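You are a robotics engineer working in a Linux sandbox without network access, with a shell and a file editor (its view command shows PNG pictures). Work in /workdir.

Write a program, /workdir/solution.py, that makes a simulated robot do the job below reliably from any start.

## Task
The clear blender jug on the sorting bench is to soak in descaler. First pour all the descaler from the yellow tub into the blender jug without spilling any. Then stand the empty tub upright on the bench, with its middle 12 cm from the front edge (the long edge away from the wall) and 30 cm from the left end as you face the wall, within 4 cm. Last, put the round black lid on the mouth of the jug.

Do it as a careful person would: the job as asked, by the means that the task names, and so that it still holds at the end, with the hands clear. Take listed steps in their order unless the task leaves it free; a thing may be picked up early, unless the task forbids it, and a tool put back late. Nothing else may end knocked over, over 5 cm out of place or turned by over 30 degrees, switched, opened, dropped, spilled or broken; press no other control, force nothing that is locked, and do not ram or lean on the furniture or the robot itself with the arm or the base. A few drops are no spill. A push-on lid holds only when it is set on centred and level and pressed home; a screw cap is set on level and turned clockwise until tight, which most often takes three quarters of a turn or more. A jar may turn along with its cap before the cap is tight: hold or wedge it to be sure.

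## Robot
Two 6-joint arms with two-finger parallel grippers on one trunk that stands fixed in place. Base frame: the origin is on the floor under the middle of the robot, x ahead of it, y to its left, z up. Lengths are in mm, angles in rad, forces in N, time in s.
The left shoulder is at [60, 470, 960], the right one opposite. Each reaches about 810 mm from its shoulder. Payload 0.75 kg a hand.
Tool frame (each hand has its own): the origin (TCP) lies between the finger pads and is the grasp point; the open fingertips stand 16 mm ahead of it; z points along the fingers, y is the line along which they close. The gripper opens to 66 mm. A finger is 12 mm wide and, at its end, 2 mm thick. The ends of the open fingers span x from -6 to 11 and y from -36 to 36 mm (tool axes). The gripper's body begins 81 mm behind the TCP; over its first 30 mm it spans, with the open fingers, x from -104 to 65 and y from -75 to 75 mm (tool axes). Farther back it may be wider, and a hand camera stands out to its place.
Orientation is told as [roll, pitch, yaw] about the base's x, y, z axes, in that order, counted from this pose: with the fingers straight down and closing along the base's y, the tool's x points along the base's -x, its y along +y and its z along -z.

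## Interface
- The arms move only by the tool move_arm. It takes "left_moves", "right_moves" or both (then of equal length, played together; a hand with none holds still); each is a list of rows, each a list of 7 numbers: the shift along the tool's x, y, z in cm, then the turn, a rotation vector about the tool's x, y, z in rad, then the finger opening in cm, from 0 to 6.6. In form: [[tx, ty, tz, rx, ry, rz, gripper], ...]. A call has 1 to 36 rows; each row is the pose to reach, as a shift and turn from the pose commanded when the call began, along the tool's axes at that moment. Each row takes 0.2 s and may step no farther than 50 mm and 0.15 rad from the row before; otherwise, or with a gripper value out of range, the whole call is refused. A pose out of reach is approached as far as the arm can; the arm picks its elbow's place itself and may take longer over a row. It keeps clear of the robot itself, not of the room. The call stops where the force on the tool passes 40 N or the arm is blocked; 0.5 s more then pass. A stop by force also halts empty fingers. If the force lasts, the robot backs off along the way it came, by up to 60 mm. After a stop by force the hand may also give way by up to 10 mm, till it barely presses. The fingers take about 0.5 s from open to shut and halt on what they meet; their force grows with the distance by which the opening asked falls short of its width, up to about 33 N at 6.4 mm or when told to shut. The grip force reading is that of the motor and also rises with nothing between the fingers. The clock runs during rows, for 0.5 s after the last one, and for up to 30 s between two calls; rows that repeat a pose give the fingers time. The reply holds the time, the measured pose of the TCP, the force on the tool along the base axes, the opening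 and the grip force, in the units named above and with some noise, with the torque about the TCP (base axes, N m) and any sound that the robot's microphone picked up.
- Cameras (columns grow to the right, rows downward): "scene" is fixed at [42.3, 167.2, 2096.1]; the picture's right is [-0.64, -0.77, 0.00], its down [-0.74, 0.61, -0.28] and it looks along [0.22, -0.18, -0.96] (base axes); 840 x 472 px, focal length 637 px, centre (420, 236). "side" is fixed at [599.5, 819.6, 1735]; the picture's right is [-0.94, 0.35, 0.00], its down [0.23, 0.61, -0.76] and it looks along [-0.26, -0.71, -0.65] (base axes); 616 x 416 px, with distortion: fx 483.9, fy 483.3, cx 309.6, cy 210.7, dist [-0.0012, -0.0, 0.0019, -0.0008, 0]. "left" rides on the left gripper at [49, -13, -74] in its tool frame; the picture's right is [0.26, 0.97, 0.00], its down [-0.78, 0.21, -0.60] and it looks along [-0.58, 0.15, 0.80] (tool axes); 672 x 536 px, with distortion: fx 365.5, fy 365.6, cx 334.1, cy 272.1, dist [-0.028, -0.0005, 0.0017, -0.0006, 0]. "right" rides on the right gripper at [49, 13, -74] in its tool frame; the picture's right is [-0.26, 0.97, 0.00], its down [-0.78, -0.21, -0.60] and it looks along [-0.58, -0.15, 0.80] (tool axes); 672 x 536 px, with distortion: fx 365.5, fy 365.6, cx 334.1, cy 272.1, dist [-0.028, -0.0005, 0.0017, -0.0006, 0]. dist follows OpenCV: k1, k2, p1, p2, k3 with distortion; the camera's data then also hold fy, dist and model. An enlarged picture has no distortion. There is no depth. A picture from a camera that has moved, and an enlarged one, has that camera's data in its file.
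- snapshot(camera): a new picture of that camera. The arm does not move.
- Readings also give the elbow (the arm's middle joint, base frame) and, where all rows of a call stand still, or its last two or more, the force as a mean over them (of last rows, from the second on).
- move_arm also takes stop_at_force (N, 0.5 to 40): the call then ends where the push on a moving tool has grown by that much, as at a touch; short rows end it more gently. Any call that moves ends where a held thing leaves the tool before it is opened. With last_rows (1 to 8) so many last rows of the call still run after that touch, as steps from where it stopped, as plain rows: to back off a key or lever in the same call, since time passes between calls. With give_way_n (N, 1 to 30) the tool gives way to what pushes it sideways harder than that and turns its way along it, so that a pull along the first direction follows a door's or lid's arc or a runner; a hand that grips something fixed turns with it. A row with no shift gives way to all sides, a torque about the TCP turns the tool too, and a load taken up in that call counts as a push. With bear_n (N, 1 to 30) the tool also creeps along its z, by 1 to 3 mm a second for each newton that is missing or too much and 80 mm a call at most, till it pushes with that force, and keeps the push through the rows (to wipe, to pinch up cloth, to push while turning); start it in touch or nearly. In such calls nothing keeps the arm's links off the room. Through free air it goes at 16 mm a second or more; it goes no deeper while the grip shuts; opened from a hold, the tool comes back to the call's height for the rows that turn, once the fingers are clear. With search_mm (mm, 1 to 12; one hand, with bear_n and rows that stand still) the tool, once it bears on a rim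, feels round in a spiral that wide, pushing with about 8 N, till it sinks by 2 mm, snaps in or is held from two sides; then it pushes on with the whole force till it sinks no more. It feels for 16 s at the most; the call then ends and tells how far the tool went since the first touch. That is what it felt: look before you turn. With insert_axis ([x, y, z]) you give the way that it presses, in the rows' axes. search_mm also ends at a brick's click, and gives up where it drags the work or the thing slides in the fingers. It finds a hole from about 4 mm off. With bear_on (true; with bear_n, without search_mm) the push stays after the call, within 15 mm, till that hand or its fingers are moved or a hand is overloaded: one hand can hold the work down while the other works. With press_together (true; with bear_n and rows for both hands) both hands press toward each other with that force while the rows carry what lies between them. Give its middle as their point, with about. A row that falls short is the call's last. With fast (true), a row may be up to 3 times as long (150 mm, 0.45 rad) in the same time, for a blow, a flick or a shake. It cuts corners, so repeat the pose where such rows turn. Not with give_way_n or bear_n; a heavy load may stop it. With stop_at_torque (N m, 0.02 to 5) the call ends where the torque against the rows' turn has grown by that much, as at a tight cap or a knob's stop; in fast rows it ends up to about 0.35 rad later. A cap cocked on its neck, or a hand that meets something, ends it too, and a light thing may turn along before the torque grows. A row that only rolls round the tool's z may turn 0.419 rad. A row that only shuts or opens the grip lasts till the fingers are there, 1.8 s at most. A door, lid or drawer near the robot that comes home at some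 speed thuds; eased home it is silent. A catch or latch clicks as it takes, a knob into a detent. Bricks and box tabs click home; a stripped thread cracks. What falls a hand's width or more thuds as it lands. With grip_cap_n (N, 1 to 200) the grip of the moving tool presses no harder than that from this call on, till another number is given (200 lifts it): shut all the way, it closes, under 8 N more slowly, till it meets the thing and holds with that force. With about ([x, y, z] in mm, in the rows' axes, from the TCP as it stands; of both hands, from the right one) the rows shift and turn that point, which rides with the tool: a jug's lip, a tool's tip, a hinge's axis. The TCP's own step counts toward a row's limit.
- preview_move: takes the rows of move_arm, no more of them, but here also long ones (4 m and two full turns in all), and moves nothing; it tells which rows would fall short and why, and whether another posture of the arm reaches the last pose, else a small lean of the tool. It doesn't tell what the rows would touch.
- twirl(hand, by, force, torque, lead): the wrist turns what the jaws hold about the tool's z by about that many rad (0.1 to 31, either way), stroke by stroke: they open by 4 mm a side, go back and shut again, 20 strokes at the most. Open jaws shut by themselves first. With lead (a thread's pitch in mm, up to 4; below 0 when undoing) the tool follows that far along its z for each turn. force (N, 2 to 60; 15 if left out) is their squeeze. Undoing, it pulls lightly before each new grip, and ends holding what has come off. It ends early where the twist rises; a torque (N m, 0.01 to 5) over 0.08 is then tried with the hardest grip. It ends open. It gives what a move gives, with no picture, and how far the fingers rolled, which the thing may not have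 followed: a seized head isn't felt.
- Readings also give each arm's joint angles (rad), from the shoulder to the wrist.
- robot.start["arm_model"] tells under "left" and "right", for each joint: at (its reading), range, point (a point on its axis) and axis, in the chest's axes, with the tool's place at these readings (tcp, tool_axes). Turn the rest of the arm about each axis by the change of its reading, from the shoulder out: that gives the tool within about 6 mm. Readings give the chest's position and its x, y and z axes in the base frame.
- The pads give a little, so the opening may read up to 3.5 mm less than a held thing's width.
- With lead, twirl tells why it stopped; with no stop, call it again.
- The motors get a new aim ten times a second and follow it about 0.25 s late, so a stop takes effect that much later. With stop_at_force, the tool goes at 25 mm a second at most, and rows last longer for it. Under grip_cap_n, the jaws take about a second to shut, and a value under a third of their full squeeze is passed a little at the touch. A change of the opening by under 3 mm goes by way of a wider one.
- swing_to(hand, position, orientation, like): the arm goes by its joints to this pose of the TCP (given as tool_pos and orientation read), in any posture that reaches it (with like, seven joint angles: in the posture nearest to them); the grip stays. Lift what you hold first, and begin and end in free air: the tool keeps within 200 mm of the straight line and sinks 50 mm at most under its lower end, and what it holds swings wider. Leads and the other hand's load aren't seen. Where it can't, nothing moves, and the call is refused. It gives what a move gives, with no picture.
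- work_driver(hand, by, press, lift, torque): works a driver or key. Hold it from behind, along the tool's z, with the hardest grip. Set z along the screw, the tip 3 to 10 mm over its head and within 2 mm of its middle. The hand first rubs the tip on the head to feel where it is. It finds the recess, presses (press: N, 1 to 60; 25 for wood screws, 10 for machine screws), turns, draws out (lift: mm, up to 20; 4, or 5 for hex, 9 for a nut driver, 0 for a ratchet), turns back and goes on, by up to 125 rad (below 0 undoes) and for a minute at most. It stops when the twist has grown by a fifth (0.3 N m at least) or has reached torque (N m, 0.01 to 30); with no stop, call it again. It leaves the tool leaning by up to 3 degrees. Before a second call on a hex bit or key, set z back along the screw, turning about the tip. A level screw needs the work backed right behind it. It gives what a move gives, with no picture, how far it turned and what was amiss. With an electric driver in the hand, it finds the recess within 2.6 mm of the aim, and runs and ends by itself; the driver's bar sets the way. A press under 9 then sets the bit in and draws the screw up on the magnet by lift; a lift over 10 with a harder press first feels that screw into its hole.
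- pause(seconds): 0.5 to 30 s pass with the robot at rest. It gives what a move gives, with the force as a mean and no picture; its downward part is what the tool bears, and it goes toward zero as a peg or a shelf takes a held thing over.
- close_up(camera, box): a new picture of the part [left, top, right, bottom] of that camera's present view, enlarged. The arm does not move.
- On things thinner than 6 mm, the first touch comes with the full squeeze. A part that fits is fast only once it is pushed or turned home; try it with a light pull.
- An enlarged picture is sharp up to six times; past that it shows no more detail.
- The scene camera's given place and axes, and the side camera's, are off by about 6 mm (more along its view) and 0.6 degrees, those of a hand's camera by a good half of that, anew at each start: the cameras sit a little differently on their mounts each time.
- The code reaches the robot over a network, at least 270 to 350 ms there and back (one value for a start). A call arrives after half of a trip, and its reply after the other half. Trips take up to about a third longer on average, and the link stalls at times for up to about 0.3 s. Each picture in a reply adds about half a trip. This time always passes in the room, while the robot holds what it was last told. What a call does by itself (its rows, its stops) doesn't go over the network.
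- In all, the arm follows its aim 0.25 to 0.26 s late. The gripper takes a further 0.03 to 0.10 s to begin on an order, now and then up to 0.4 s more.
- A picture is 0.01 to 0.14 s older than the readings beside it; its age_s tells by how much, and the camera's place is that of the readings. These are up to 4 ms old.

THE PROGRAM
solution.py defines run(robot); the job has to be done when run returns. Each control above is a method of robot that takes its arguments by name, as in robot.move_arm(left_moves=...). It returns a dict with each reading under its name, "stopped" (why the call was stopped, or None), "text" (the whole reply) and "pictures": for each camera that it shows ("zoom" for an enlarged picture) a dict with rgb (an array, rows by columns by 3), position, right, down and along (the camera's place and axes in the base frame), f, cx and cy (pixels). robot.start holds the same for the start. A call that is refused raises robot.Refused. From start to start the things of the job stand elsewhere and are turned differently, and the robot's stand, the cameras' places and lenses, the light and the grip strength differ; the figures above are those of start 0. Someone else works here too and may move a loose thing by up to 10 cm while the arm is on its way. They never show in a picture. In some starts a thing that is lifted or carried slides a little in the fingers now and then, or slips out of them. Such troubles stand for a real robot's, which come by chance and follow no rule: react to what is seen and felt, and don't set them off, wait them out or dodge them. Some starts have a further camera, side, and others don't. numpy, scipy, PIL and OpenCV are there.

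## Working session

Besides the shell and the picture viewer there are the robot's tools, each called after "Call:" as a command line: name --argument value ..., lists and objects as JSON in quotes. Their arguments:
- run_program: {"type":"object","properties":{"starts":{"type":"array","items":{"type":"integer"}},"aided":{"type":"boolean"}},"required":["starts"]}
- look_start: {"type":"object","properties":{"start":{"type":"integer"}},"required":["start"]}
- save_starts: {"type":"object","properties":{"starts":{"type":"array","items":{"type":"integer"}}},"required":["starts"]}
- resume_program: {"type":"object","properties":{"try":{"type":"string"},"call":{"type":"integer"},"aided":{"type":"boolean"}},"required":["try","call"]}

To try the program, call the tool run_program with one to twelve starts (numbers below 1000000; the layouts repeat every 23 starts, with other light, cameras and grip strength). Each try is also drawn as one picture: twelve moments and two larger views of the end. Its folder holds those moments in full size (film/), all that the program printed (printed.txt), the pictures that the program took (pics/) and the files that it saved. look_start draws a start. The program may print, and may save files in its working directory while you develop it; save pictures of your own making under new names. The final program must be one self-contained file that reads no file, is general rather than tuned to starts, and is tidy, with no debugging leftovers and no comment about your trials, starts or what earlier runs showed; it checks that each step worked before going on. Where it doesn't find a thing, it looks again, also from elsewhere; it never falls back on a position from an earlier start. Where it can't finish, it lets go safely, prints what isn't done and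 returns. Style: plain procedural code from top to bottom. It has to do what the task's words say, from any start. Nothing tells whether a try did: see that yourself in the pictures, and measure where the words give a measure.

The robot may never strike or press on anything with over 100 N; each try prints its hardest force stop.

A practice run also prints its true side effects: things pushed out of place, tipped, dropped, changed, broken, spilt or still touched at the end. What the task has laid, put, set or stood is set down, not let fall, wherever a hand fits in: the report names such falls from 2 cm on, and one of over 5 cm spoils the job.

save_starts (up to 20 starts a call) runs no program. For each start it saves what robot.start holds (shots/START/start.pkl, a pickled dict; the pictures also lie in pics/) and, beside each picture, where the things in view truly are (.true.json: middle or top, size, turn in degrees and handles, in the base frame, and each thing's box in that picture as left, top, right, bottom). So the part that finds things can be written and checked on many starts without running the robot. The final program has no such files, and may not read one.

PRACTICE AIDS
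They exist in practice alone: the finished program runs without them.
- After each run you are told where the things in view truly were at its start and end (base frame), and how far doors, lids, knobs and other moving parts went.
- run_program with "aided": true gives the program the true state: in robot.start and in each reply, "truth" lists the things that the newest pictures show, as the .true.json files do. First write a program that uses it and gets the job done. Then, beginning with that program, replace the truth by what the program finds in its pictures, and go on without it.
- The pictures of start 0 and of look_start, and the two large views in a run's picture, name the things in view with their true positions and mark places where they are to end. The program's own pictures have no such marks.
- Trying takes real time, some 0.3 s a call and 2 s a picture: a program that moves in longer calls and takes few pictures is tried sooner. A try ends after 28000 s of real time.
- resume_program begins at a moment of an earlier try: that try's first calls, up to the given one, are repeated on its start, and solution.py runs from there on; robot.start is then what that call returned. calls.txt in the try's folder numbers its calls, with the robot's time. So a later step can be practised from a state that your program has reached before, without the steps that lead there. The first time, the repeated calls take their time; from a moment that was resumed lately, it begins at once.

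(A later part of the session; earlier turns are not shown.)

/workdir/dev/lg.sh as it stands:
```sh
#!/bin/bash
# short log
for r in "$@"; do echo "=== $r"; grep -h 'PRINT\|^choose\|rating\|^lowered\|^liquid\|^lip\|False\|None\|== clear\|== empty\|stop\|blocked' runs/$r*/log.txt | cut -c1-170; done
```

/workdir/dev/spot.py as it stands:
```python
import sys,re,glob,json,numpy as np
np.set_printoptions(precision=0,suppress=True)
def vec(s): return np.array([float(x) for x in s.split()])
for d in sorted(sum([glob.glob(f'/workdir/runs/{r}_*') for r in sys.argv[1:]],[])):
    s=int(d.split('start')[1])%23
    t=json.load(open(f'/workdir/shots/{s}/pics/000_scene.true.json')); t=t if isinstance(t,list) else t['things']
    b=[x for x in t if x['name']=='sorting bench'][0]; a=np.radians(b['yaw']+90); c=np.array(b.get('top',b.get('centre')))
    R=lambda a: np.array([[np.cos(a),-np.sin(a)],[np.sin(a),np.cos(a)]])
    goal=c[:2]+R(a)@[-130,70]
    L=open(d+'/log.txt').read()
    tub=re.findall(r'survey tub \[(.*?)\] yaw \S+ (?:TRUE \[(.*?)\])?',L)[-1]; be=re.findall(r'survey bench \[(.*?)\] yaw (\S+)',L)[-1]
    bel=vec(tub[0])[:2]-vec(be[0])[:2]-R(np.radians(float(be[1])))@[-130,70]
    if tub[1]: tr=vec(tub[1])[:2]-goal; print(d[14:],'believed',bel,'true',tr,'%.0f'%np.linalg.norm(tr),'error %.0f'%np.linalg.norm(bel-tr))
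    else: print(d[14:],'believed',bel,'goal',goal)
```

```bash
cd /workdir; dev/lg.sh 038_start26 038_start47; python3 dev/spot.py 038; sed -n '/== aim_tub/,/== stand_tub/p' runs/038_start26/log.txt | grep -v '^== \|fit.*hand' | cut -c1-180
```

```text
=== 038_start26
choose tub 51 (0.36, 'right', array([ 63.6, -16. ,  68. ]), 'lean 49', 'dn', array([ 288. ,  118.3, 1126. ]))
choose tub 0 None
pour rating 0.20 (-22, np.float64(112.0), array([310., 310., 310., 310., 310., 310., 310.]))
lip tilt 33 true 37 [ 14.4 -16.9 117. ]
lip tilt 43 true 47 [ 17.6 -22.8 111.3]
== empty_tub #44
lip tilt 55 true 58 [ 22.4 -22.1 102.1]
lip tilt 66 true 68 [ 20.5 -20.3  87.5]
lip tilt 82 true 80 [  4.1 -21.6  60.5]
lip tilt 104 true 102 [  0.8 -21.2  44.6]
lip tilt 15 true 17 [-30.9 -35.  144.6]
liquid False
lowered True: held tub [543.9 -47.7 894.9] tilt 1.2 TRUE [549. -53. 902.] yaw -21.0 tilt 2 bias [ 1.1 -4.2  1.3] shift [-10.9  -6.5   0. ]
choose lid 30 (0.96, 'left', array([-6.4, -0. , 45.8]), 'lean 60', 'dn', array([ 384.1,   80.6, 1083. ]))
lowered True: held lid [ 380.7   73.2 1059.6] tilt 2.3 TRUE [ 391.   78. 1075.] yaw 107.0 tilt 2 bias [ 5.7  0.7 -3.9] shift [-14.  -12.3   0. ]
=== 038_start47
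choose tub 66 (0.57, 'right', array([ 8. , 48.6, 68. ]), 'lean 55', 'up', array([ 267.3,  120. , 1128.7]))
pour rating 0.49 (-22, np.float64(-135.0), array([320., 320., 320., 320., 320., 320., 320.]))
lip tilt 33 true 31 [  1.1 -22.4  92.9]
lip tilt 43 true 41 [ 14.  -22.2  85.9]
== empty_tub #45
lip tilt 55 true 53 [ 15.6 -23.5  69.7]
lip tilt 66 true 63 [  7.6 -25.4  62.5]
lip tilt 82 true 79 [ -6.6 -24.1  38.4]
lip tilt 104 true 100 [ -8.5 -21.3  26.7]
lip tilt 15 true 13 [  5.3 -20.4 130.5]
liquid False
lowered True: held tub [ 364.6 -157.5  898.1] tilt 1.2 TRUE [ 359. -149.  900.] yaw 21.0 tilt 0 bias [ 1.2  1.9 -1.1] shift [ 16.7 -11.7   0. ]
choose lid 32 (0.73, 'right', array([-6.4, -0. , 45.8]), 'lean 60', 'dn', array([ 370. ,   51.1, 1083. ]))
lowered True: held lid [ 368.2   54.  1073.3] tilt 1.8 TRUE [ 363.   59. 1072.] yaw -70.0 tilt 0 bias [ 1.6  0.3 -1.1] shift [14.4 -9.5  0. ]
038_start26 believed [-17.  15.] true [-17.  16.] 23 error 1
038_start47 believed [9. 3.] true [9. 2.] 9 error 1
pour rating 0.20 (-22, np.float64(112.0), array([310., 310., 310., 310., 310., 310., 310.]))
   #25 right n3 t79.5 [475.  -72.5 957.7] miss [ 0.6 -1.8  1.9] 0.6 F [ -2.5  -2.  -12.6] w 2.6 33.3 
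   #26 right n23 t89.5 [ 310.7 -123.3 1157.2] miss [-0.7 -2.2 -1.6] 0.3 F [16.2  9.3  6.6] w 2.6 33.2 
   #27 right n23 t94.9 [ 167.6   91.9 1208.9] miss [-3.6 -0.9  3.8] 0.7 F [ -9.4 -23.5 -19.7] w 2.6 32.6 
check_hold True: held tub [ 228.   100.1 1168.6] tilt 14.7 TRUE [ 227.  102. 1181.] yaw 20.0 tilt 19 bias [ 1.1 -4.2  1.3] shift [-13.4  -8.9   0. ]
 fit #29 tub scene q 1.00 n 85 d [-9.2  1.4 -0.2] [ 0.2 -0.2  0.8] at [ 218.8  101.5 1168.4] tilt 14.8 TRUE [ 227.  102. 1181.] yaw 20.0 tilt 19
align_scene True: held tub [ 228.   100.1 1168.6] tilt 14.7 TRUE [ 227.  102. 1181.] yaw 20.0 tilt 19 bias [ 1.1 -4.2  1.3] shift [ -4.1 -10.3   0. ]
 fit #30 cone scene q 1.00 n 57 d [1.2 0.7 0. ] [0. 0. 0.] at [392.1  77.4 963. ] tilt 0.0 TRUE [390.   78.4 963. ] yaw -1.0 tilt 0
 fit #30 rim scene q 0.96 n 111 d [-1.2 -0.6 -0. ] [ 0. -0. -0.] at [390.9  76.8 963. ] tilt 0.0 TRUE [390.   78.4 963. ] yaw -1.0 tilt 0
   #31 right n10 t100.5 [ 227.5   93.8 1206.5] miss [-3.   1.6  1. ] 0.3 F [-4.7 -7.2 -4.4] w 2.6 33.5 
   #32 right n17 t104.7 [ 249.9   74.3 1217.3] miss [ 2.5  2.2 -7.4] 1.0 F [17.4 22.4  6.1] w 2.6 33.1 
lip tilt 33 true 37 [ 14.4 -16.9 117. ]
check_hold True: held tub [ 300.7   91.9 1167.7] tilt 33.0 TRUE [ 306.   91. 1185.] yaw 22.0 tilt 37 bias [ 1.1 -4.2  1.3] shift [ -4.1 -10.3   0. ]
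 fit #35 tub scene q 0.95 n 111 d [ 4.5  0.1 -1.2] [2.7 1.1 0. ] at [ 305.2   91.9 1166.5] tilt 35.7 TRUE [ 306.   90. 1185.] yaw 21.0 tilt 37
align_scene True: held tub [ 300.7   91.9 1167.7] tilt 33.0 TRUE [ 306.   90. 1185.] yaw 21.0 tilt 37 bias [ 1.1 -4.2  1.3] shift [ -8.6 -10.4   0. ]
 fit #36 cone scene q 1.00 n 33 d [1.3 0.5 0. ] [-0.  0. -0.] at [387.7  77.2 963. ] tilt 0.0 TRUE [390.   78.4 963. ] yaw -1.0 tilt 0
 fit #36 rim scene q 1.00 n 63 d [-1.5 -0.6 -0. ] [-0. -0. -0.] at [386.2  76.6 963. ] tilt 0.0 TRUE [390.   78.4 963. ] yaw -1.0 tilt 0
   #37 right n3 t109.3 [ 247.2   72.4 1222. ] miss [ 4.6 -0.1 -2.7] 0.2 F [11.5 13.7 -0.6] w 2.6 32.8 
   #38 right n3 t110.7 [ 241.9   71.7 1226.2] miss [-0.7 -0.8  1.5] 0.2 F [14.  17.8  2.8] w 2.6 32.6 
   #39 right n10 t113.5 [ 251.2   59.2 1228.5] miss [-3.3  0.8  1.1] 0.8 F [15.5 21.   3.2] w 2.6 32.9 
lip tilt 43 true 47 [ 17.6 -22.8 111.3]
check_hold True: held tub [ 296.3   84.7 1176.7] tilt 43.4 TRUE [ 304.   82. 1193.] yaw 24.0 tilt 47 bias [ 1.1 -4.2  1.3] shift [ -8.6 -10.4   0. ]
 fit #42 tub scene q 0.94 n 112 d [ 2.8 -1.9 -0.6] [ 1.5  0.8 -0.6] at [ 299.1   82.8 1176.1] tilt 45.1 TRUE [ 304.   81. 1193.] yaw 24.0 tilt 47
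align_scene True: held tub [ 296.3   84.7 1176.7] tilt 43.4 TRUE [ 304.   81. 1193.] yaw 24.0 tilt 47 bias [ 1.1 -4.2  1.3] shift [-11.4  -8.5   0. ]
 fit #43 cone scene q 1.00 n 28 d [1.3 0.5 0. ] [-0.  0. -0.] at [385.   79.1 963. ] tilt 0.0 TRUE [390.   78.4 963. ] yaw -1.0 tilt 0
 fit #43 rim scene q 1.00 n 63 d [-1.5 -0.6 -0. ] [-0. -0. -0.] at [383.4  78.5 963. ] tilt 0.0 TRUE [390.   78.4 963. ] yaw -1.0 tilt 0
   #44 right n3 t118.0 [ 253.9   59.6 1226. ] miss [ 2.4 -1.  -1.6] 0.2 F [ 7.8  7.5 -4.6] w 2.6 33.0 
   #45 right n23 t123.4 [ 259.7   46.1 1233.1] miss [-3.6 -0.5  5. ] 0.8 F [12.2 16.1  2.5] w 2.6 32.7 
lip tilt 55 true 58 [ 22.4 -22.1 102.1]
check_hold True: held tub [ 298.6   79.9 1180.8] tilt 55.6 TRUE [ 311.   75. 1199.] yaw 26.0 tilt 58 bias [ 1.1 -4.2  1.3] shift [-11.4  -8.5   0. ]
 fit #48 tub scene q 0.94 n 117 d [ 4.  -2.  -0.2] [ 0.8  0.8 -1.2] at [ 302.6   77.9 1180.6] tilt 56.8 TRUE [ 311.   75. 1199.] yaw 26.0 tilt 58
align_scene True: held tub [ 298.6   79.9 1180.8] tilt 55.6 TRUE [ 311.   75. 1199.] yaw 26.0 tilt 58 bias [ 1.1 -4.2  1.3] shift [-15.4  -6.5   0. ]
   #49 right n20 t130.2 [ 267.5   39.2 1231.4] miss [ 2.2 -2.3  4.5] 0.5 F [3.  2.6 4.7] w 2.5 32.6 
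lip tilt 66 true 68 [ 20.5 -20.3  87.5]
check_hold True: held tub [ 300.7   79.7 1179.6] tilt 66.2 TRUE [ 316.   73. 1196.] yaw 28.0 tilt 68 bias [ 1.1 -4.2  1.3] shift [-15.4  -6.5   0. ]
 fit #52 tub scene q 1.00 n 137 d [ 3.2 -2.  -0.4] [ 1.5  0.4 -2.4] at [ 303.9   77.7 1179.3] tilt 67.6 TRUE [ 316.   73. 1196.] yaw 28.0 tilt 68
align_scene True: held tub [ 300.7   79.7 1179.6] tilt 66.2 TRUE [ 316.   73. 1196.] yaw 28.0 tilt 68 bias [ 1.1 -4.2  1.3] shift [-18.6  -4.5   0. ]
   #53 right n4 t133.7 [ 261.3   44.4 1226.7] miss [-0.5  0.7 -0.4] 0.2 F [2.8 1.8 4.1] w 2.5 32.5 
   #54 right n30 t140.6 [ 270.1   32.6 1221.6] miss [-1.3  0.3  1. ] 0.2 F [1.  1.9 5. ] w 2.3 32.3 
lip tilt 82 true 80 [  4.1 -21.6  60.5]
check_hold True: held tub [ 293.2   84.6 1173.8] tilt 81.8 TRUE [ 314.   73. 1186.] yaw 34.0 tilt 80 bias [ 1.1 -4.2  1.3] shift [-18.6  -4.5   0. ]
 fit #57 tub scene q 0.94 n 143 d [ 5.4 -5.9  0. ] [-0.4 -1.3 -2.7] at [ 298.6   78.7 1173.8] tilt 80.6 TRUE [ 314.   73. 1186.] yaw 34.0 tilt 80
align_scene True: held tub [ 293.2   84.6 1173.8] tilt 81.8 TRUE [ 314.   73. 1186.] yaw 34.0 tilt 80 bias [ 1.1 -4.2  1.3] shift [-24.    1.4   0. ]
   #58 right n21 t147.6 [ 279.6   22.5 1214.3] miss [ 1.1 -0.3  0.2] 0.4 F [-0.5 -2.7  3.9] w 2.3 33.0 
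   #59 right n21 t152.6 [ 291.3    5.9 1210.9] miss [-0.9 -0.5  1.3] 0.4 F [0.9 0.5 4.4] w 2.3 33.0 
lip tilt 104 true 102 [  0.8 -21.2  44.6]
check_hold True: held tub [ 304.8   70.1 1173.8] tilt 103.9 TRUE [ 328.   57. 1182.] yaw 41.0 tilt 102 bias [ 1.1 -4.2  1.3] shift [-24.    1.4   0. ]
 fit #63 tub scene q 0.99 n 139 d [ 4.3 -2.9 -0. ] [-1.  -1.2 -3.7] at [ 309.1   67.2 1173.8] tilt 102.4 TRUE [ 328.   57. 1182.] yaw 41.0 tilt 102
align_scene True: held tub [ 304.8   70.1 1173.8] tilt 103.9 TRUE [ 328.   57. 1182.] yaw 41.0 tilt 102 bias [ 1.1 -4.2  1.3] shift [-28.3   4.2   0. ]
   #64 right n3 t160.7 [ 292.6    7.7 1211.8] miss [ 1.4  1.6 -5.6] 0.6 F [ -0.4  -0.7 -12.3] w 2.3 33.2 
   #65 right n3 t162.1 [ 291.1    7.9 1217.8] miss [-0.1  1.8  0.4] 0.4 F [ -1.7  -2.1 -11.9] w 2.3 33.3 
   #66 right n24 t167.9 [ 248.7   52.3 1237.6] miss [-1.1 -2.3  0.9] 0.2 F [  0.7  -0.7 -11.1] w 2.3 33.1 
   #67 right n24 t173.5 [ 205.8  106.2 1221. ] miss [ 1.1 -2.1  7.2] 0.8 F [ -6.9 -15.7 -11.1] w 2.3 33.3 
lip tilt 15 true 17 [-30.9 -35.  144.6]
check_hold True: held tub [ 266.8  112.6 1175.7] tilt 14.8 TRUE [ 265.  112. 1188.] yaw 20.0 tilt 17 bias [ 1.1 -4.2  1.3] shift [-28.3   4.2   0. ]
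liquid False
```

Call:
run_program --starts '[46,48,49,50,51,52,53,54,62,64,67,68]' --aided true

```text
start 46: the program ran to its end; ended at 423 s after 162 calls; force stops 0; side effects: none; picture: runs/039_start46/film.png
truly, at the start (base frame, mm): flat cell tub middle [383.0, -68.0, 900.0], turned -4.0 degrees; blender jug middle [341.0, 164.0, 963.0], turned -47.0 degrees; sorting bench top [480.0, -120.0, 860.0], turned -90.0 degrees; blender lid middle [646.0, 76.0, 879.0], turned -120.0 degrees; scrap scale tare button middle [239.0, -350.0, 924.0], slid to -0.0 (shut 0.0, open 2.0); scrap scale middle [343.0, -290.0, 990.0], turned -90.0 degrees; breaker board till switch middle [646.0, -255.0, 1235.0], turned to 44.0 degrees (shut 0.0, open 44.0); workshop light wall switch middle [714.0, -450.0, 1245.0], turned to 44.0 degrees (shut 0.0, open 44.0); ball bearing middle [503.0, 214.0, 864.0], turned -6.0 degrees; breaker board test switch middle [646.0, -205.0, 1235.0], turned to 44.0 degrees (shut 0.0, open 44.0)
truly, at the end (base frame, mm): flat cell tub middle [355.0, -47.0, 900.0], turned 9.0 degrees; blender jug middle [341.0, 164.0, 963.0], turned -47.0 degrees; sorting bench top [480.0, -120.0, 860.0], turned -90.0 degrees; blender lid middle [323.0, 182.0, 1072.0], turned -129.0 degrees; scrap scale tare button middle [239.0, -350.0, 924.0], slid to -0.0 (shut 0.0, open 2.0); scrap scale middle [343.0, -290.0, 990.0], turned -90.0 degrees; breaker board till switch middle [646.0, -255.0, 1235.0], turned to 44.0 degrees (shut 0.0, open 44.0); workshop light wall switch middle [714.0, -450.0, 1245.0], turned to 44.0 degrees (shut 0.0, open 44.0); ball bearing middle [503.0, 214.0, 864.0], turned -6.0 degrees; breaker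 board test switch middle [646.0, -205.0, 1235.0], turned to 44.0 degrees (shut 0.0, open 44.0)
truly, parts that move: scrap scale tare button slides from 0 (shut) to 2 (open) mm: -0 at the start, -0 to -0 on the way, -0 at the end; breaker board till switch turns from 0 (shut) to 44 (open) degrees: 44 at the start, 44 to 44 on the way, 44 at the end; workshop light wall switch turns from 0 (shut) to 44 (open) degrees: 44 at the start, 44 to 44 on the way, 44 at the end; breaker board test switch turns from 0 (shut) to 44 (open) degrees: 44 at the start, 44 to 44 on the way, 44 at the end; breaker board main switch turns from 0 (shut) to 44 (open) degrees: 44 at the start, 44 to 44 on the way, 44 at the end; breaker board desk switch turns from 0 (shut) to 44 (open) degrees: 44 at the start, 44 to 44 on the way, 44 at the end; breaker board video switch turns from 0 (shut) to 44 (open) degrees: 44 at the start, 44 to 44 on the way, 44 at the end; breaker board motors switch turns from 0 (shut) to 44 (open) degrees: 44 at the start, 44 to 44 on the way, 44 at the end
real 2578 s, calls 162

start 48: the program ran to its end; ended at 405 s after 166 calls; force stops 0; side effects: none; picture: runs/039_start48/film.png
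truly, at the start (base frame, mm): flat cell tub middle [476.0, -200.0, 900.0], turned 0.0 degrees; blender jug middle [449.0, -4.0, 963.0], turned -56.0 degrees; sorting bench top [530.0, -270.0, 860.0], turned -90.0 degrees; blender lid middle [653.0, -109.0, 879.0], turned 173.0 degrees; scrap scale tare button middle [327.0, -500.0, 924.0], slid to -0.0 (shut 0.0, open 2.0); scrap scale middle [431.0, -440.0, 990.0], turned -90.0 degrees; breaker board till switch middle [696.0, -405.0, 1235.0], turned to 44.0 degrees (shut 0.0, open 44.0); breaker board test switch middle [696.0, -355.0, 1235.0], turned to 44.0 degrees (shut 0.0, open 44.0); breaker board motors switch middle [696.0, -305.0, 1235.0], turned to 44.0 degrees (shut 0.0, open 44.0)
truly, at the end (base frame, mm): flat cell tub middle [402.0, -202.0, 900.0], turned 1.0 degrees; blender jug middle [449.0, -4.0, 963.0], turned -56.0 degrees; sorting bench top [530.0, -270.0, 860.0], turned -90.0 degrees; blender lid middle [436.0, 18.0, 1072.0], turned 152.0 degrees; scrap scale tare button middle [327.0, -500.0, 924.0], slid to -0.0 (shut 0.0, open 2.0); scrap scale middle [431.0, -440.0, 990.0], turned -90.0 degrees; breaker board till switch middle [696.0, -405.0, 1235.0], turned to 44.0 degrees (shut 0.0, open 44.0); breaker board test switch middle [696.0, -355.0, 1235.0], turned to 44.0 degrees (shut 0.0, open 44.0); breaker board motors switch middle [696.0, -305.0, 1235.0], turned to 44.0 degrees (shut 0.0, open 44.0)
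truly, parts that move: scrap scale tare button slides from 0 (shut) to 2 (open) mm: -0 at the start, -0 to -0 on the way, -0 at the end; breaker board till switch turns from 0 (shut) to 44 (open) degrees: 44 at the start, 44 to 44 on the way, 44 at the end; breaker board test switch turns from 0 (shut) to 44 (open) degrees: 44 at the start, 44 to 44 on the way, 44 at the end; breaker board motors switch turns from 0 (shut) to 44 (open) degrees: 44 at the start, 44 to 44 on the way, 44 at the end; breaker board video switch turns from 0 (shut) to 44 (open) degrees: 44 at the start, 44 to 44 on the way, 44 at the end; breaker board desk switch turns from 0 (shut) to 44 (open) degrees: 44 at the start, 44 to 44 on the way, 44 at the end; breaker board main switch turns from 0 (shut) to 44 (open) degrees: 44 at the start, 44 to 44 on the way, 44 at the end
real 2442 s, calls 166

start 49: the program ran to its end; ended at 319 s after 162 calls; force stops 0; side effects: none; picture: runs/039_start49/film.png
truly, at the start (base frame, mm): flat cell tub middle [543.0, -93.0, 900.0], turned 0.0 degrees; blender jug middle [415.0, 78.0, 963.0], turned -1.0 degrees; sorting bench top [707.0, -28.0, 860.0], turned -45.0 degrees; blender lid middle [715.0, 197.0, 879.0], turned -158.0 degrees; ball bearing middle [482.0, 219.0, 864.0], turned 39.0 degrees
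truly, at the end (base frame, mm): flat cell tub middle [554.0, -68.0, 900.0], turned -31.0 degrees; blender jug middle [415.0, 78.0, 963.0], turned -1.0 degrees; sorting bench top [707.0, -28.0, 860.0], turned -45.0 degrees; blender lid middle [391.0, 76.0, 1072.0], turned -169.0 degrees; ball bearing middle [482.0, 219.0, 864.0], turned 39.0 degrees
truly, parts that move: scrap scale tare button slides from 0 (shut) to 2 (open) mm: -0 at the start, -0 to -0 on the way, -0 at the end; breaker board motors switch turns from 0 (shut) to 44 (open) degrees: 44 at the start, 44 to 44 on the way, 44 at the end; breaker board video switch turns from 0 (shut) to 44 (open) degrees: 44 at the start, 44 to 44 on the way, 44 at the end; breaker board test switch turns from 0 (shut) to 44 (open) degrees: 44 at the start, 44 to 44 on the way, 44 at the end; breaker board main switch turns from 0 (shut) to 44 (open) degrees: 44 at the start, 44 to 44 on the way, 44 at the end; breaker board desk switch turns from 0 (shut) to 44 (open) degrees: 44 at the start, 44 to 44 on the way, 44 at the end; breaker board till switch turns from 0 (shut) to 44 (open) degrees: 44 at the start, 44 to 44 on the way, 44 at the end
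real 1987 s, calls 162

start 50: the program ran to its end; ended at 417 s after 135 calls; force stops 0; side effects: cell bin tipped; spilled 16 ml or g; spilled 16 ml, and the words allow no drop; cell bin is still touched; something was spilt; picture: runs/039_start50/film.png
truly, at the start (base frame, mm): flat cell tub middle [291.0, -97.0, 900.0], turned 33.0 degrees; blender jug middle [359.0, 114.0, 963.0], turned -53.0 degrees; sorting bench top [480.0, -170.0, 860.0], turned -90.0 degrees; blender lid middle [614.0, -91.0, 879.0], turned -60.0 degrees; scrap scale tare button middle [264.0, -400.0, 924.0], slid to -0.0 (shut 0.0, open 2.0); scrap scale middle [368.0, -340.0, 990.0], turned -90.0 degrees; breaker board till switch middle [646.0, -305.0, 1235.0], turned to 44.0 degrees (shut 0.0, open 44.0); breaker board test switch middle [646.0, -255.0, 1235.0], turned to 44.0 degrees (shut 0.0, open 44.0); workshop light wall switch middle [714.0, -500.0, 1245.0], turned to 44.0 degrees (shut 0.0, open 44.0); breaker board motors switch middle [646.0, -205.0, 1235.0], turned to 44.0 degrees (shut 0.0, open 44.0)
truly, at the end (base frame, mm): flat cell tub middle [206.0, -138.0, 893.0], turned 0.0 degrees; blender jug middle [352.0, 64.0, 963.0], turned -54.0 degrees; sorting bench top [480.0, -170.0, 860.0], turned -90.0 degrees; blender lid middle [614.0, -91.0, 879.0], turned -60.0 degrees; scrap scale tare button middle [264.0, -400.0, 924.0], slid to -0.0 (shut 0.0, open 2.0); scrap scale middle [368.0, -340.0, 990.0], turned -90.0 degrees; breaker board till switch middle [646.0, -305.0, 1235.0], turned to 44.0 degrees (shut 0.0, open 44.0); breaker board test switch middle [646.0, -255.0, 1235.0], turned to 44.0 degrees (shut 0.0, open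 44.0); workshop light wall switch middle [714.0, -500.0, 1245.0], turned to 44.0 degrees (shut 0.0, open 44.0); breaker board motors switch middle [646.0, -205.0, 1235.0], turned to 44.0 degrees (shut 0.0, open 44.0)
truly, parts that move: scrap scale tare button slides from 0 (shut) to 2 (open) mm: -0 at the start, -0 to -0 on the way, -0 at the end; breaker board till switch turns from 0 (shut) to 44 (open) degrees: 44 at the start, 44 to 44 on the way, 44 at the end; breaker board test switch turns from 0 (shut) to 44 (open) degrees: 44 at the start, 44 to 44 on the way, 44 at the end; workshop light wall switch turns from 0 (shut) to 44 (open) degrees: 44 at the start, 44 to 44 on the way, 44 at the end; breaker board motors switch turns from 0 (shut) to 44 (open) degrees: 44 at the start, 44 to 44 on the way, 44 at the end; breaker board desk switch turns from 0 (shut) to 44 (open) degrees: 44 at the start, 44 to 44 on the way, 44 at the end; breaker board video switch turns from 0 (shut) to 44 (open) degrees: 44 at the start, 44 to 44 on the way, 44 at the end; breaker board main switch turns from 0 (shut) to 44 (open) degrees: 44 at the start, 44 to 44 on the way, 44 at the end
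Trouble: the left arm stopped: stopped in row 12 (left hand): the held thing left the tool; the commanded pose is now the measured one.
Trouble: the tub is no longer where it was.
Trouble: the tub is no longer where it was.
Trouble: the cameras do not show the lid.
Trouble: the tub is no longer where it was.
Trouble: the cameras do not show the lid.
Trouble: the cameras do not show the lid.
Trouble: the tub is no longer where it was.
Not done: pour the descaler into the jug.
Not done: stand the tub on its spot.
Not done: put the lid on the jug.
Not done: leave the tub on its spot.
real 2206 s, calls 135

start 51: the program ran to its end; ended at 342 s after 170 calls; force stops 0; side effects: none; picture: runs/039_start51/film.png
truly, at the start (base frame, mm): flat cell tub middle [315.0, -145.0, 900.0], turned -86.0 degrees; blender jug middle [353.0, 59.0, 963.0], turned -64.0 degrees; sorting bench top [480.0, -220.0, 860.0], turned -90.0 degrees; blender lid middle [589.0, -127.0, 879.0], turned 148.0 degrees; scrap scale tare button middle [293.0, -450.0, 924.0], slid to -0.0 (shut 0.0, open 2.0); scrap scale middle [397.0, -390.0, 990.0], turned -90.0 degrees; breaker board till switch middle [646.0, -355.0, 1235.0], turned to 44.0 degrees (shut 0.0, open 44.0); breaker board test switch middle [646.0, -305.0, 1235.0], turned to 44.0 degrees (shut 0.0, open 44.0); breaker board motors switch middle [646.0, -255.0, 1235.0], turned to 44.0 degrees (shut 0.0, open 44.0); breaker board video switch middle [646.0, -205.0, 1235.0], turned to 44.0 degrees (shut 0.0, open 44.0)
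truly, at the end (base frame, mm): flat cell tub middle [344.0, -149.0, 900.0], turned -79.0 degrees; blender jug middle [353.0, 59.0, 963.0], turned -64.0 degrees; sorting bench top [480.0, -220.0, 860.0], turned -90.0 degrees; blender lid middle [342.0, 83.0, 1072.0], turned -162.0 degrees; scrap scale tare button middle [293.0, -450.0, 924.0], slid to -0.0 (shut 0.0, open 2.0); scrap scale middle [397.0, -390.0, 990.0], turned -90.0 degrees; breaker board till switch middle [646.0, -355.0, 1235.0], turned to 44.0 degrees (shut 0.0, open 44.0); breaker board test switch middle [646.0, -305.0, 1235.0], turned to 44.0 degrees (shut 0.0, open 44.0); breaker board motors switch middle [646.0, -255.0, 1235.0], turned to 44.0 degrees (shut 0.0, open 44.0); breaker board video switch middle [646.0, -205.0, 1235.0], turned to 44.0 degrees (shut 0.0, open 44.0)
truly, parts that move: scrap scale tare button slides from 0 (shut) to 2 (open) mm: -0 at the start, -0 to -0 on the way, -0 at the end; breaker board till switch turns from 0 (shut) to 44 (open) degrees: 44 at the start, 44 to 44 on the way, 44 at the end; breaker board test switch turns from 0 (shut) to 44 (open) degrees: 44 at the start, 44 to 44 on the way, 44 at the end; breaker board motors switch turns from 0 (shut) to 44 (open) degrees: 44 at the start, 44 to 44 on the way, 44 at the end; breaker board video switch turns from 0 (shut) to 44 (open) degrees: 44 at the start, 44 to 44 on the way, 44 at the end; breaker board main switch turns from 0 (shut) to 44 (open) degrees: 44 at the start, 44 to 44 on the way, 44 at the end; breaker board desk switch turns from 0 (shut) to 44 (open) degrees: 44 at the start, 44 to 44 on the way, 44 at the end
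real 2195 s, calls 170

start 52: the program ran to its end; ended at 457 s after 198 calls; force stops 0; side effects: none; picture: runs/039_start52/film.png
truly, at the start (base frame, mm): flat cell tub middle [389.0, -109.0, 900.0], turned 105.0 degrees; blender jug middle [351.0, 59.0, 963.0], turned 178.0 degrees; sorting bench top [530.0, -170.0, 860.0], turned -90.0 degrees; blender lid middle [681.0, -94.0, 879.0], turned -27.0 degrees; scrap scale tare button middle [292.0, -400.0, 924.0], slid to -0.0 (shut 0.0, open 2.0); scrap scale middle [396.0, -340.0, 990.0], turned -90.0 degrees
truly, at the end (base frame, mm): flat cell tub middle [402.0, -106.0, 900.0], turned -130.0 degrees; blender jug middle [351.0, 59.0, 963.0], turned 178.0 degrees; sorting bench top [530.0, -170.0, 860.0], turned -90.0 degrees; blender lid middle [378.0, 57.0, 1072.0], turned -7.0 degrees; scrap scale tare button middle [292.0, -400.0, 924.0], slid to -0.0 (shut 0.0, open 2.0); scrap scale middle [396.0, -340.0, 990.0], turned -90.0 degrees
truly, parts that move: scrap scale tare button slides from 0 (shut) to 2 (open) mm: -0 at the start, -0 to -0 on the way, -0 at the end; breaker board desk switch turns from 0 (shut) to 44 (open) degrees: 44 at the start, 44 to 44 on the way, 44 at the end; breaker board video switch turns from 0 (shut) to 44 (open) degrees: 44 at the start, 44 to 44 on the way, 44 at the end; breaker board main switch turns from 0 (shut) to 44 (open) degrees: 44 at the start, 44 to 44 on the way, 44 at the end; breaker board motors switch turns from 0 (shut) to 44 (open) degrees: 44 at the start, 44 to 44 on the way, 44 at the end; breaker board test switch turns from 0 (shut) to 44 (open) degrees: 44 at the start, 44 to 44 on the way, 44 at the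 end; breaker board till switch turns from 0 (shut) to 44 (open) degrees: 44 at the start, 44 to 44 on the way, 44 at the end
real 2456 s, calls 198

start 53: the program ran to its end; ended at 410 s after 204 calls; force stops 0; side effects: none; picture: runs/039_start53/film.png
truly, at the start (base frame, mm): flat cell tub middle [453.0, -203.0, 900.0], turned 87.0 degrees; blender jug middle [397.0, -4.0, 963.0], turned -48.0 degrees; sorting bench top [530.0, -270.0, 860.0], turned -90.0 degrees; blender lid middle [631.0, -189.0, 879.0], turned 52.0 degrees; scrap scale tare button middle [332.0, -500.0, 924.0], slid to -0.0 (shut 0.0, open 2.0); scrap scale middle [436.0, -440.0, 990.0], turned -90.0 degrees; breaker board till switch middle [696.0, -405.0, 1235.0], turned to 44.0 degrees (shut 0.0, open 44.0); breaker board test switch middle [696.0, -355.0, 1235.0], turned to 44.0 degrees (shut 0.0, open 44.0); breaker board motors switch middle [696.0, -305.0, 1235.0], turned to 44.0 degrees (shut 0.0, open 44.0)
truly, at the end (base frame, mm): flat cell tub middle [403.0, -194.0, 900.0], turned 112.0 degrees; blender jug middle [397.0, -4.0, 963.0], turned -48.0 degrees; sorting bench top [530.0, -270.0, 860.0], turned -90.0 degrees; blender lid middle [380.0, 16.0, 1072.0], turned 142.0 degrees; scrap scale tare button middle [332.0, -500.0, 924.0], slid to -0.0 (shut 0.0, open 2.0); scrap scale middle [436.0, -440.0, 990.0], turned -90.0 degrees; breaker board till switch middle [696.0, -405.0, 1235.0], turned to 44.0 degrees (shut 0.0, open 44.0); breaker board test switch middle [696.0, -355.0, 1235.0], turned to 44.0 degrees (shut 0.0, open 44.0); breaker board motors switch middle [696.0, -305.0, 1235.0], turned to 44.0 degrees (shut 0.0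, open 44.0)
truly, parts that move: scrap scale tare button slides from 0 (shut) to 2 (open) mm: -0 at the start, -0 to -0 on the way, -0 at the end; breaker board till switch turns from 0 (shut) to 44 (open) degrees: 44 at the start, 44 to 44 on the way, 44 at the end; breaker board test switch turns from 0 (shut) to 44 (open) degrees: 44 at the start, 44 to 44 on the way, 44 at the end; breaker board motors switch turns from 0 (shut) to 44 (open) degrees: 44 at the start, 44 to 44 on the way, 44 at the end; breaker board desk switch turns from 0 (shut) to 44 (open) degrees: 44 at the start, 44 to 44 on the way, 44 at the end; breaker board main switch turns from 0 (shut) to 44 (open) degrees: 44 at the start, 44 to 44 on the way, 44 at the end; breaker board video switch turns from 0 (shut) to 44 (open) degrees: 44 at the start, 44 to 44 on the way, 44 at the end
real 2442 s, calls 204

start 54: the program ran to its end; ended at 411 s after 170 calls; force stops 0; side effects: none; picture: runs/039_start54/film.png
truly, at the start (base frame, mm): flat cell tub middle [324.0, -166.0, 900.0], turned 118.0 degrees; blender jug middle [371.0, 39.0, 963.0], turned -20.0 degrees; sorting bench top [480.0, -220.0, 860.0], turned -90.0 degrees; blender lid middle [618.0, -50.0, 879.0], turned -94.0 degrees; scrap scale tare button middle [287.0, -450.0, 924.0], slid to -0.0 (shut 0.0, open 2.0); scrap scale middle [391.0, -390.0, 990.0], turned -90.0 degrees; breaker board motors switch middle [646.0, -255.0, 1235.0], turned to 44.0 degrees (shut 0.0, open 44.0); breaker board video switch middle [646.0, -205.0, 1235.0], turned to 44.0 degrees (shut 0.0, open 44.0)
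truly, at the end (base frame, mm): flat cell tub middle [351.0, -153.0, 900.0], turned 129.0 degrees; blender jug middle [371.0, 39.0, 963.0], turned -20.0 degrees; sorting bench top [480.0, -220.0, 860.0], turned -90.0 degrees; blender lid middle [347.0, 48.0, 1072.0], turned -94.0 degrees; scrap scale tare button middle [287.0, -450.0, 924.0], slid to -0.0 (shut 0.0, open 2.0); scrap scale middle [391.0, -390.0, 990.0], turned -90.0 degrees; breaker board motors switch middle [646.0, -255.0, 1235.0], turned to 44.0 degrees (shut 0.0, open 44.0); breaker board video switch middle [646.0, -205.0, 1235.0], turned to 44.0 degrees (shut 0.0, open 44.0)
truly, parts that move: scrap scale tare button slides from 0 (shut) to 2 (open) mm: -0 at the start, -0 to -0 on the way, -0 at the end; breaker board motors switch turns from 0 (shut) to 44 (open) degrees: 44 at the start, 44 to 44 on the way, 44 at the end; breaker board video switch turns from 0 (shut) to 44 (open) degrees: 44 at the start, 44 to 44 on the way, 44 at the end; breaker board desk switch turns from 0 (shut) to 44 (open) degrees: 44 at the start, 44 to 44 on the way, 44 at the end; breaker board main switch turns from 0 (shut) to 44 (open) degrees: 44 at the start, 44 to 44 on the way, 44 at the end; breaker board till switch turns from 0 (shut) to 44 (open) degrees: 44 at the start, 44 to 44 on the way, 44 at the end; breaker board test switch turns from 0 (shut) to 44 (open) degrees: 44 at the start, 44 to 44 on the way, 44 at the end; workshop light wall switch turns from 0 (shut) to 44 (open) degrees: 44 at the start, 44 to 44 on the way, 44 at the end
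real 2526 s, calls 170

start 62: the program ran to its end; ended at 498 s after 228 calls; force stops 0; side effects: none; picture: runs/039_start62/film.png
truly, at the start (base frame, mm): flat cell tub middle [484.0, -148.0, 900.0], turned 12.0 degrees; blender jug middle [472.0, 37.0, 963.0], turned -96.0 degrees; sorting bench top [480.0, -220.0, 860.0], turned -90.0 degrees; blender lid middle [657.0, -60.0, 879.0], turned 0.0 degrees; scrap scale tare button middle [358.0, -450.0, 924.0], slid to -0.0 (shut 0.0, open 2.0); scrap scale middle [462.0, -390.0, 990.0], turned -90.0 degrees; breaker board till switch middle [646.0, -355.0, 1235.0], turned to 44.0 degrees (shut 0.0, open 44.0); breaker board test switch middle [646.0, -305.0, 1235.0], turned to 44.0 degrees (shut 0.0, open 44.0); breaker board motors switch middle [646.0, -255.0, 1235.0], turned to 44.0 degrees (shut 0.0, open 44.0); workshop light wall switch middle [714.0, -550.0, 1245.0], turned to 44.0 degrees (shut 0.0, open 44.0); breaker board video switch middle [646.0, -205.0, 1235.0], turned to 44.0 degrees (shut 0.0, open 44.0)
truly, at the end (base frame, mm): flat cell tub middle [355.0, -147.0, 900.0], turned -11.0 degrees; blender jug middle [472.0, 37.0, 963.0], turned -96.0 degrees; sorting bench top [480.0, -220.0, 860.0], turned -90.0 degrees; blender lid middle [472.0, 59.0, 1072.0], turned 3.0 degrees; scrap scale tare button middle [358.0, -450.0, 924.0], slid to -0.0 (shut 0.0, open 2.0); scrap scale middle [462.0, -390.0, 990.0], turned -90.0 degrees; breaker board till switch middle [646.0, -355.0, 1235.0], turned to 44.0 degrees (shut 0.0, open 44.0); breaker board test switch middle [646.0, -305.0, 1235.0], turned to 44.0 degrees (shut 0.0, open 44.0); breaker board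 motors switch middle [646.0, -255.0, 1235.0], turned to 44.0 degrees (shut 0.0, open 44.0); workshop light wall switch middle [714.0, -550.0, 1245.0], turned to 44.0 degrees (shut 0.0, open 44.0); breaker board video switch middle [646.0, -205.0, 1235.0], turned to 44.0 degrees (shut 0.0, open 44.0)
truly, parts that move: scrap scale tare button slides from 0 (shut) to 2 (open) mm: -0 at the start, -0 to -0 on the way, -0 at the end; breaker board till switch turns from 0 (shut) to 44 (open) degrees: 44 at the start, 44 to 44 on the way, 44 at the end; breaker board test switch turns from 0 (shut) to 44 (open) degrees: 44 at the start, 44 to 44 on the way, 44 at the end; breaker board motors switch turns from 0 (shut) to 44 (open) degrees: 44 at the start, 44 to 44 on the way, 44 at the end; workshop light wall switch turns from 0 (shut) to 44 (open) degrees: 44 at the start, 44 to 44 on the way, 44 at the end; breaker board video switch turns from 0 (shut) to 44 (open) degrees: 44 at the start, 44 to 44 on the way, 44 at the end; breaker board desk switch turns from 0 (shut) to 44 (open) degrees: 44 at the start, 44 to 44 on the way, 44 at the end; breaker board main switch turns from 0 (shut) to 44 (open) degrees: 44 at the start, 44 to 44 on the way, 44 at the end
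Trouble: the lid does not sit in the mouth of the jug.
Trouble: the cameras do not show the jug.
Trouble: the cameras do not show the jug.
real 2634 s, calls 228

start 64: the program ran to its end; ended at 445 s after 204 calls; force stops 0; side effects: none; picture: runs/039_start64/film.png
truly, at the start (base frame, mm): flat cell tub middle [404.0, -35.0, 900.0], turned 179.0 degrees; blender jug middle [400.0, 143.0, 963.0], turned 165.0 degrees; sorting bench top [480.0, -120.0, 860.0], turned -90.0 degrees; blender lid middle [630.0, 4.0, 879.0], turned 128.0 degrees; scrap scale tare button middle [300.0, -350.0, 924.0], slid to -0.0 (shut 0.0, open 2.0); scrap scale middle [404.0, -290.0, 990.0], turned -90.0 degrees; breaker board till switch middle [646.0, -255.0, 1235.0], turned to 44.0 degrees (shut 0.0, open 44.0); workshop light wall switch middle [714.0, -450.0, 1245.0], turned to 44.0 degrees (shut 0.0, open 44.0); breaker board test switch middle [646.0, -205.0, 1235.0], turned to 44.0 degrees (shut 0.0, open 44.0)
truly, at the end (base frame, mm): flat cell tub middle [354.0, -55.0, 900.0], turned -170.0 degrees; blender jug middle [400.0, 143.0, 963.0], turned 165.0 degrees; sorting bench top [480.0, -120.0, 860.0], turned -90.0 degrees; blender lid middle [423.0, 138.0, 1072.0], turned 169.0 degrees; scrap scale tare button middle [300.0, -350.0, 924.0], slid to -0.0 (shut 0.0, open 2.0); scrap scale middle [404.0, -290.0, 990.0], turned -90.0 degrees; breaker board till switch middle [646.0, -255.0, 1235.0], turned to 44.0 degrees (shut 0.0, open 44.0); workshop light wall switch middle [714.0, -450.0, 1245.0], turned to 44.0 degrees (shut 0.0, open 44.0); breaker board test switch middle [646.0, -205.0, 1235.0], turned to 44.0 degrees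 (shut 0.0, open 44.0)
truly, parts that move: scrap scale tare button slides from 0 (shut) to 2 (open) mm: -0 at the start, -0 to -0 on the way, -0 at the end; breaker board till switch turns from 0 (shut) to 44 (open) degrees: 44 at the start, 44 to 44 on the way, 44 at the end; workshop light wall switch turns from 0 (shut) to 44 (open) degrees: 44 at the start, 44 to 44 on the way, 44 at the end; breaker board test switch turns from 0 (shut) to 44 (open) degrees: 44 at the start, 44 to 44 on the way, 44 at the end; breaker board video switch turns from 0 (shut) to 44 (open) degrees: 44 at the start, 44 to 44 on the way, 44 at the end; breaker board motors switch turns from 0 (shut) to 44 (open) degrees: 44 at the start, 44 to 44 on the way, 44 at the end; breaker board desk switch turns from 0 (shut) to 44 (open) degrees: 44 at the start, 44 to 44 on the way, 44 at the end; breaker board main switch turns from 0 (shut) to 44 (open) degrees: 44 at the start, 44 to 44 on the way, 44 at the end
real 2478 s, calls 204

start 67: the program ran to its end; ended at 487 s after 206 calls; force stops 0; side effects: none; picture: runs/039_start67/film.png
truly, at the start (base frame, mm): flat cell tub middle [401.0, -173.0, 900.0], turned -90.0 degrees; blender jug middle [370.0, 74.0, 963.0], turned -83.0 degrees; sorting bench top [530.0, -220.0, 860.0], turned -90.0 degrees; blender lid middle [676.0, -197.0, 879.0], turned -1.0 degrees; scrap scale tare button middle [328.0, -450.0, 924.0], slid to -0.0 (shut 0.0, open 2.0); scrap scale middle [432.0, -390.0, 990.0], turned -90.0 degrees; breaker board till switch middle [696.0, -355.0, 1235.0], turned to 44.0 degrees (shut 0.0, open 44.0); breaker board test switch middle [696.0, -305.0, 1235.0], turned to 44.0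 degrees (shut 0.0, open 44.0)
truly, at the end (base frame, mm): flat cell tub middle [390.0, -159.0, 900.0], turned -60.0 degrees; blender jug middle [370.0, 74.0, 963.0], turned -83.0 degrees; sorting bench top [530.0, -220.0, 860.0], turned -90.0 degrees; blender lid middle [365.0, 101.0, 1072.0], turned 88.0 degrees; scrap scale tare button middle [328.0, -450.0, 924.0], slid to -0.0 (shut 0.0, open 2.0); scrap scale middle [432.0, -390.0, 990.0], turned -90.0 degrees; breaker board till switch middle [696.0, -355.0, 1235.0], turned to 44.0 degrees (shut 0.0, open 44.0); breaker board test switch middle [696.0, -305.0, 1235.0], turned to 44.0 degrees (shut 0.0, open 44.0)
truly, parts that move: scrap scale tare button slides from 0 (shut) to 2 (open) mm: -0 at the start, -0 to -0 on the way, -0 at the end; breaker board till switch turns from 0 (shut) to 44 (open) degrees: 44 at the start, 44 to 44 on the way, 44 at the end; breaker board test switch turns from 0 (shut) to 44 (open) degrees: 44 at the start, 44 to 44 on the way, 44 at the end; breaker board desk switch turns from 0 (shut) to 44 (open) degrees: 44 at the start, 44 to 44 on the way, 44 at the end; breaker board main switch turns from 0 (shut) to 44 (open) degrees: 44 at the start, 44 to 44 on the way, 44 at the end; breaker board video switch turns from 0 (shut) to 44 (open) degrees: 44 at the start, 44 to 44 on the way, 44 at the end; breaker board motors switch turns from 0 (shut) to 44 (open) degrees: 44 at the start, 44 to 44 on the way, 44 at the end
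real 2555 s, calls 206

start 68: the program ran to its end; ended at 481 s after 209 calls; force stops 0; side effects: spilled 3 ml, and the words allow no drop; picture: runs/039_start68/film.png
truly, at the start (base frame, mm): flat cell tub middle [387.0, -112.0, 900.0], turned -78.0 degrees; blender jug middle [310.0, 117.0, 963.0], turned -61.0 degrees; sorting bench top [480.0, -170.0, 860.0], turned -90.0 degrees; blender lid middle [603.0, 10.0, 879.0], turned 157.0 degrees; scrap scale tare button middle [272.0, -400.0, 924.0], slid to -0.0 (shut 0.0, open 2.0); scrap scale middle [376.0, -340.0, 990.0], turned -90.0 degrees
truly, at the end (base frame, mm): flat cell tub middle [341.0, -95.0, 900.0], turned -40.0 degrees; blender jug middle [310.0, 117.0, 963.0], turned -61.0 degrees; sorting bench top [480.0, -170.0, 860.0], turned -90.0 degrees; blender lid middle [296.0, 141.0, 1072.0], turned 90.0 degrees; scrap scale tare button middle [272.0, -400.0, 924.0], slid to -0.0 (shut 0.0, open 2.0); scrap scale middle [376.0, -340.0, 990.0], turned -90.0 degrees
truly, parts that move: scrap scale tare button slides from 0 (shut) to 2 (open) mm: -0 at the start, -0 to -0 on the way, -0 at the end; breaker board till switch turns from 0 (shut) to 44 (open) degrees: 44 at the start, 44 to 44 on the way, 44 at the end; breaker board test switch turns from 0 (shut) to 44 (open) degrees: 44 at the start, 44 to 44 on the way, 44 at the end; workshop light wall switch turns from 0 (shut) to 44 (open) degrees: 44 at the start, 44 to 44 on the way, 44 at the end; breaker board motors switch turns from 0 (shut) to 44 (open) degrees: 44 at the start, 44 to 44 on the way, 44 at the end; breaker board main switch turns from 0 (shut) to 44 (open) degrees: 44 at the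 start, 44 to 44 on the way, 44 at the end; breaker board video switch turns from 0 (shut) to 44 (open) degrees: 44 at the start, 44 to 44 on the way, 44 at the end
real 2708 s, calls 209
```

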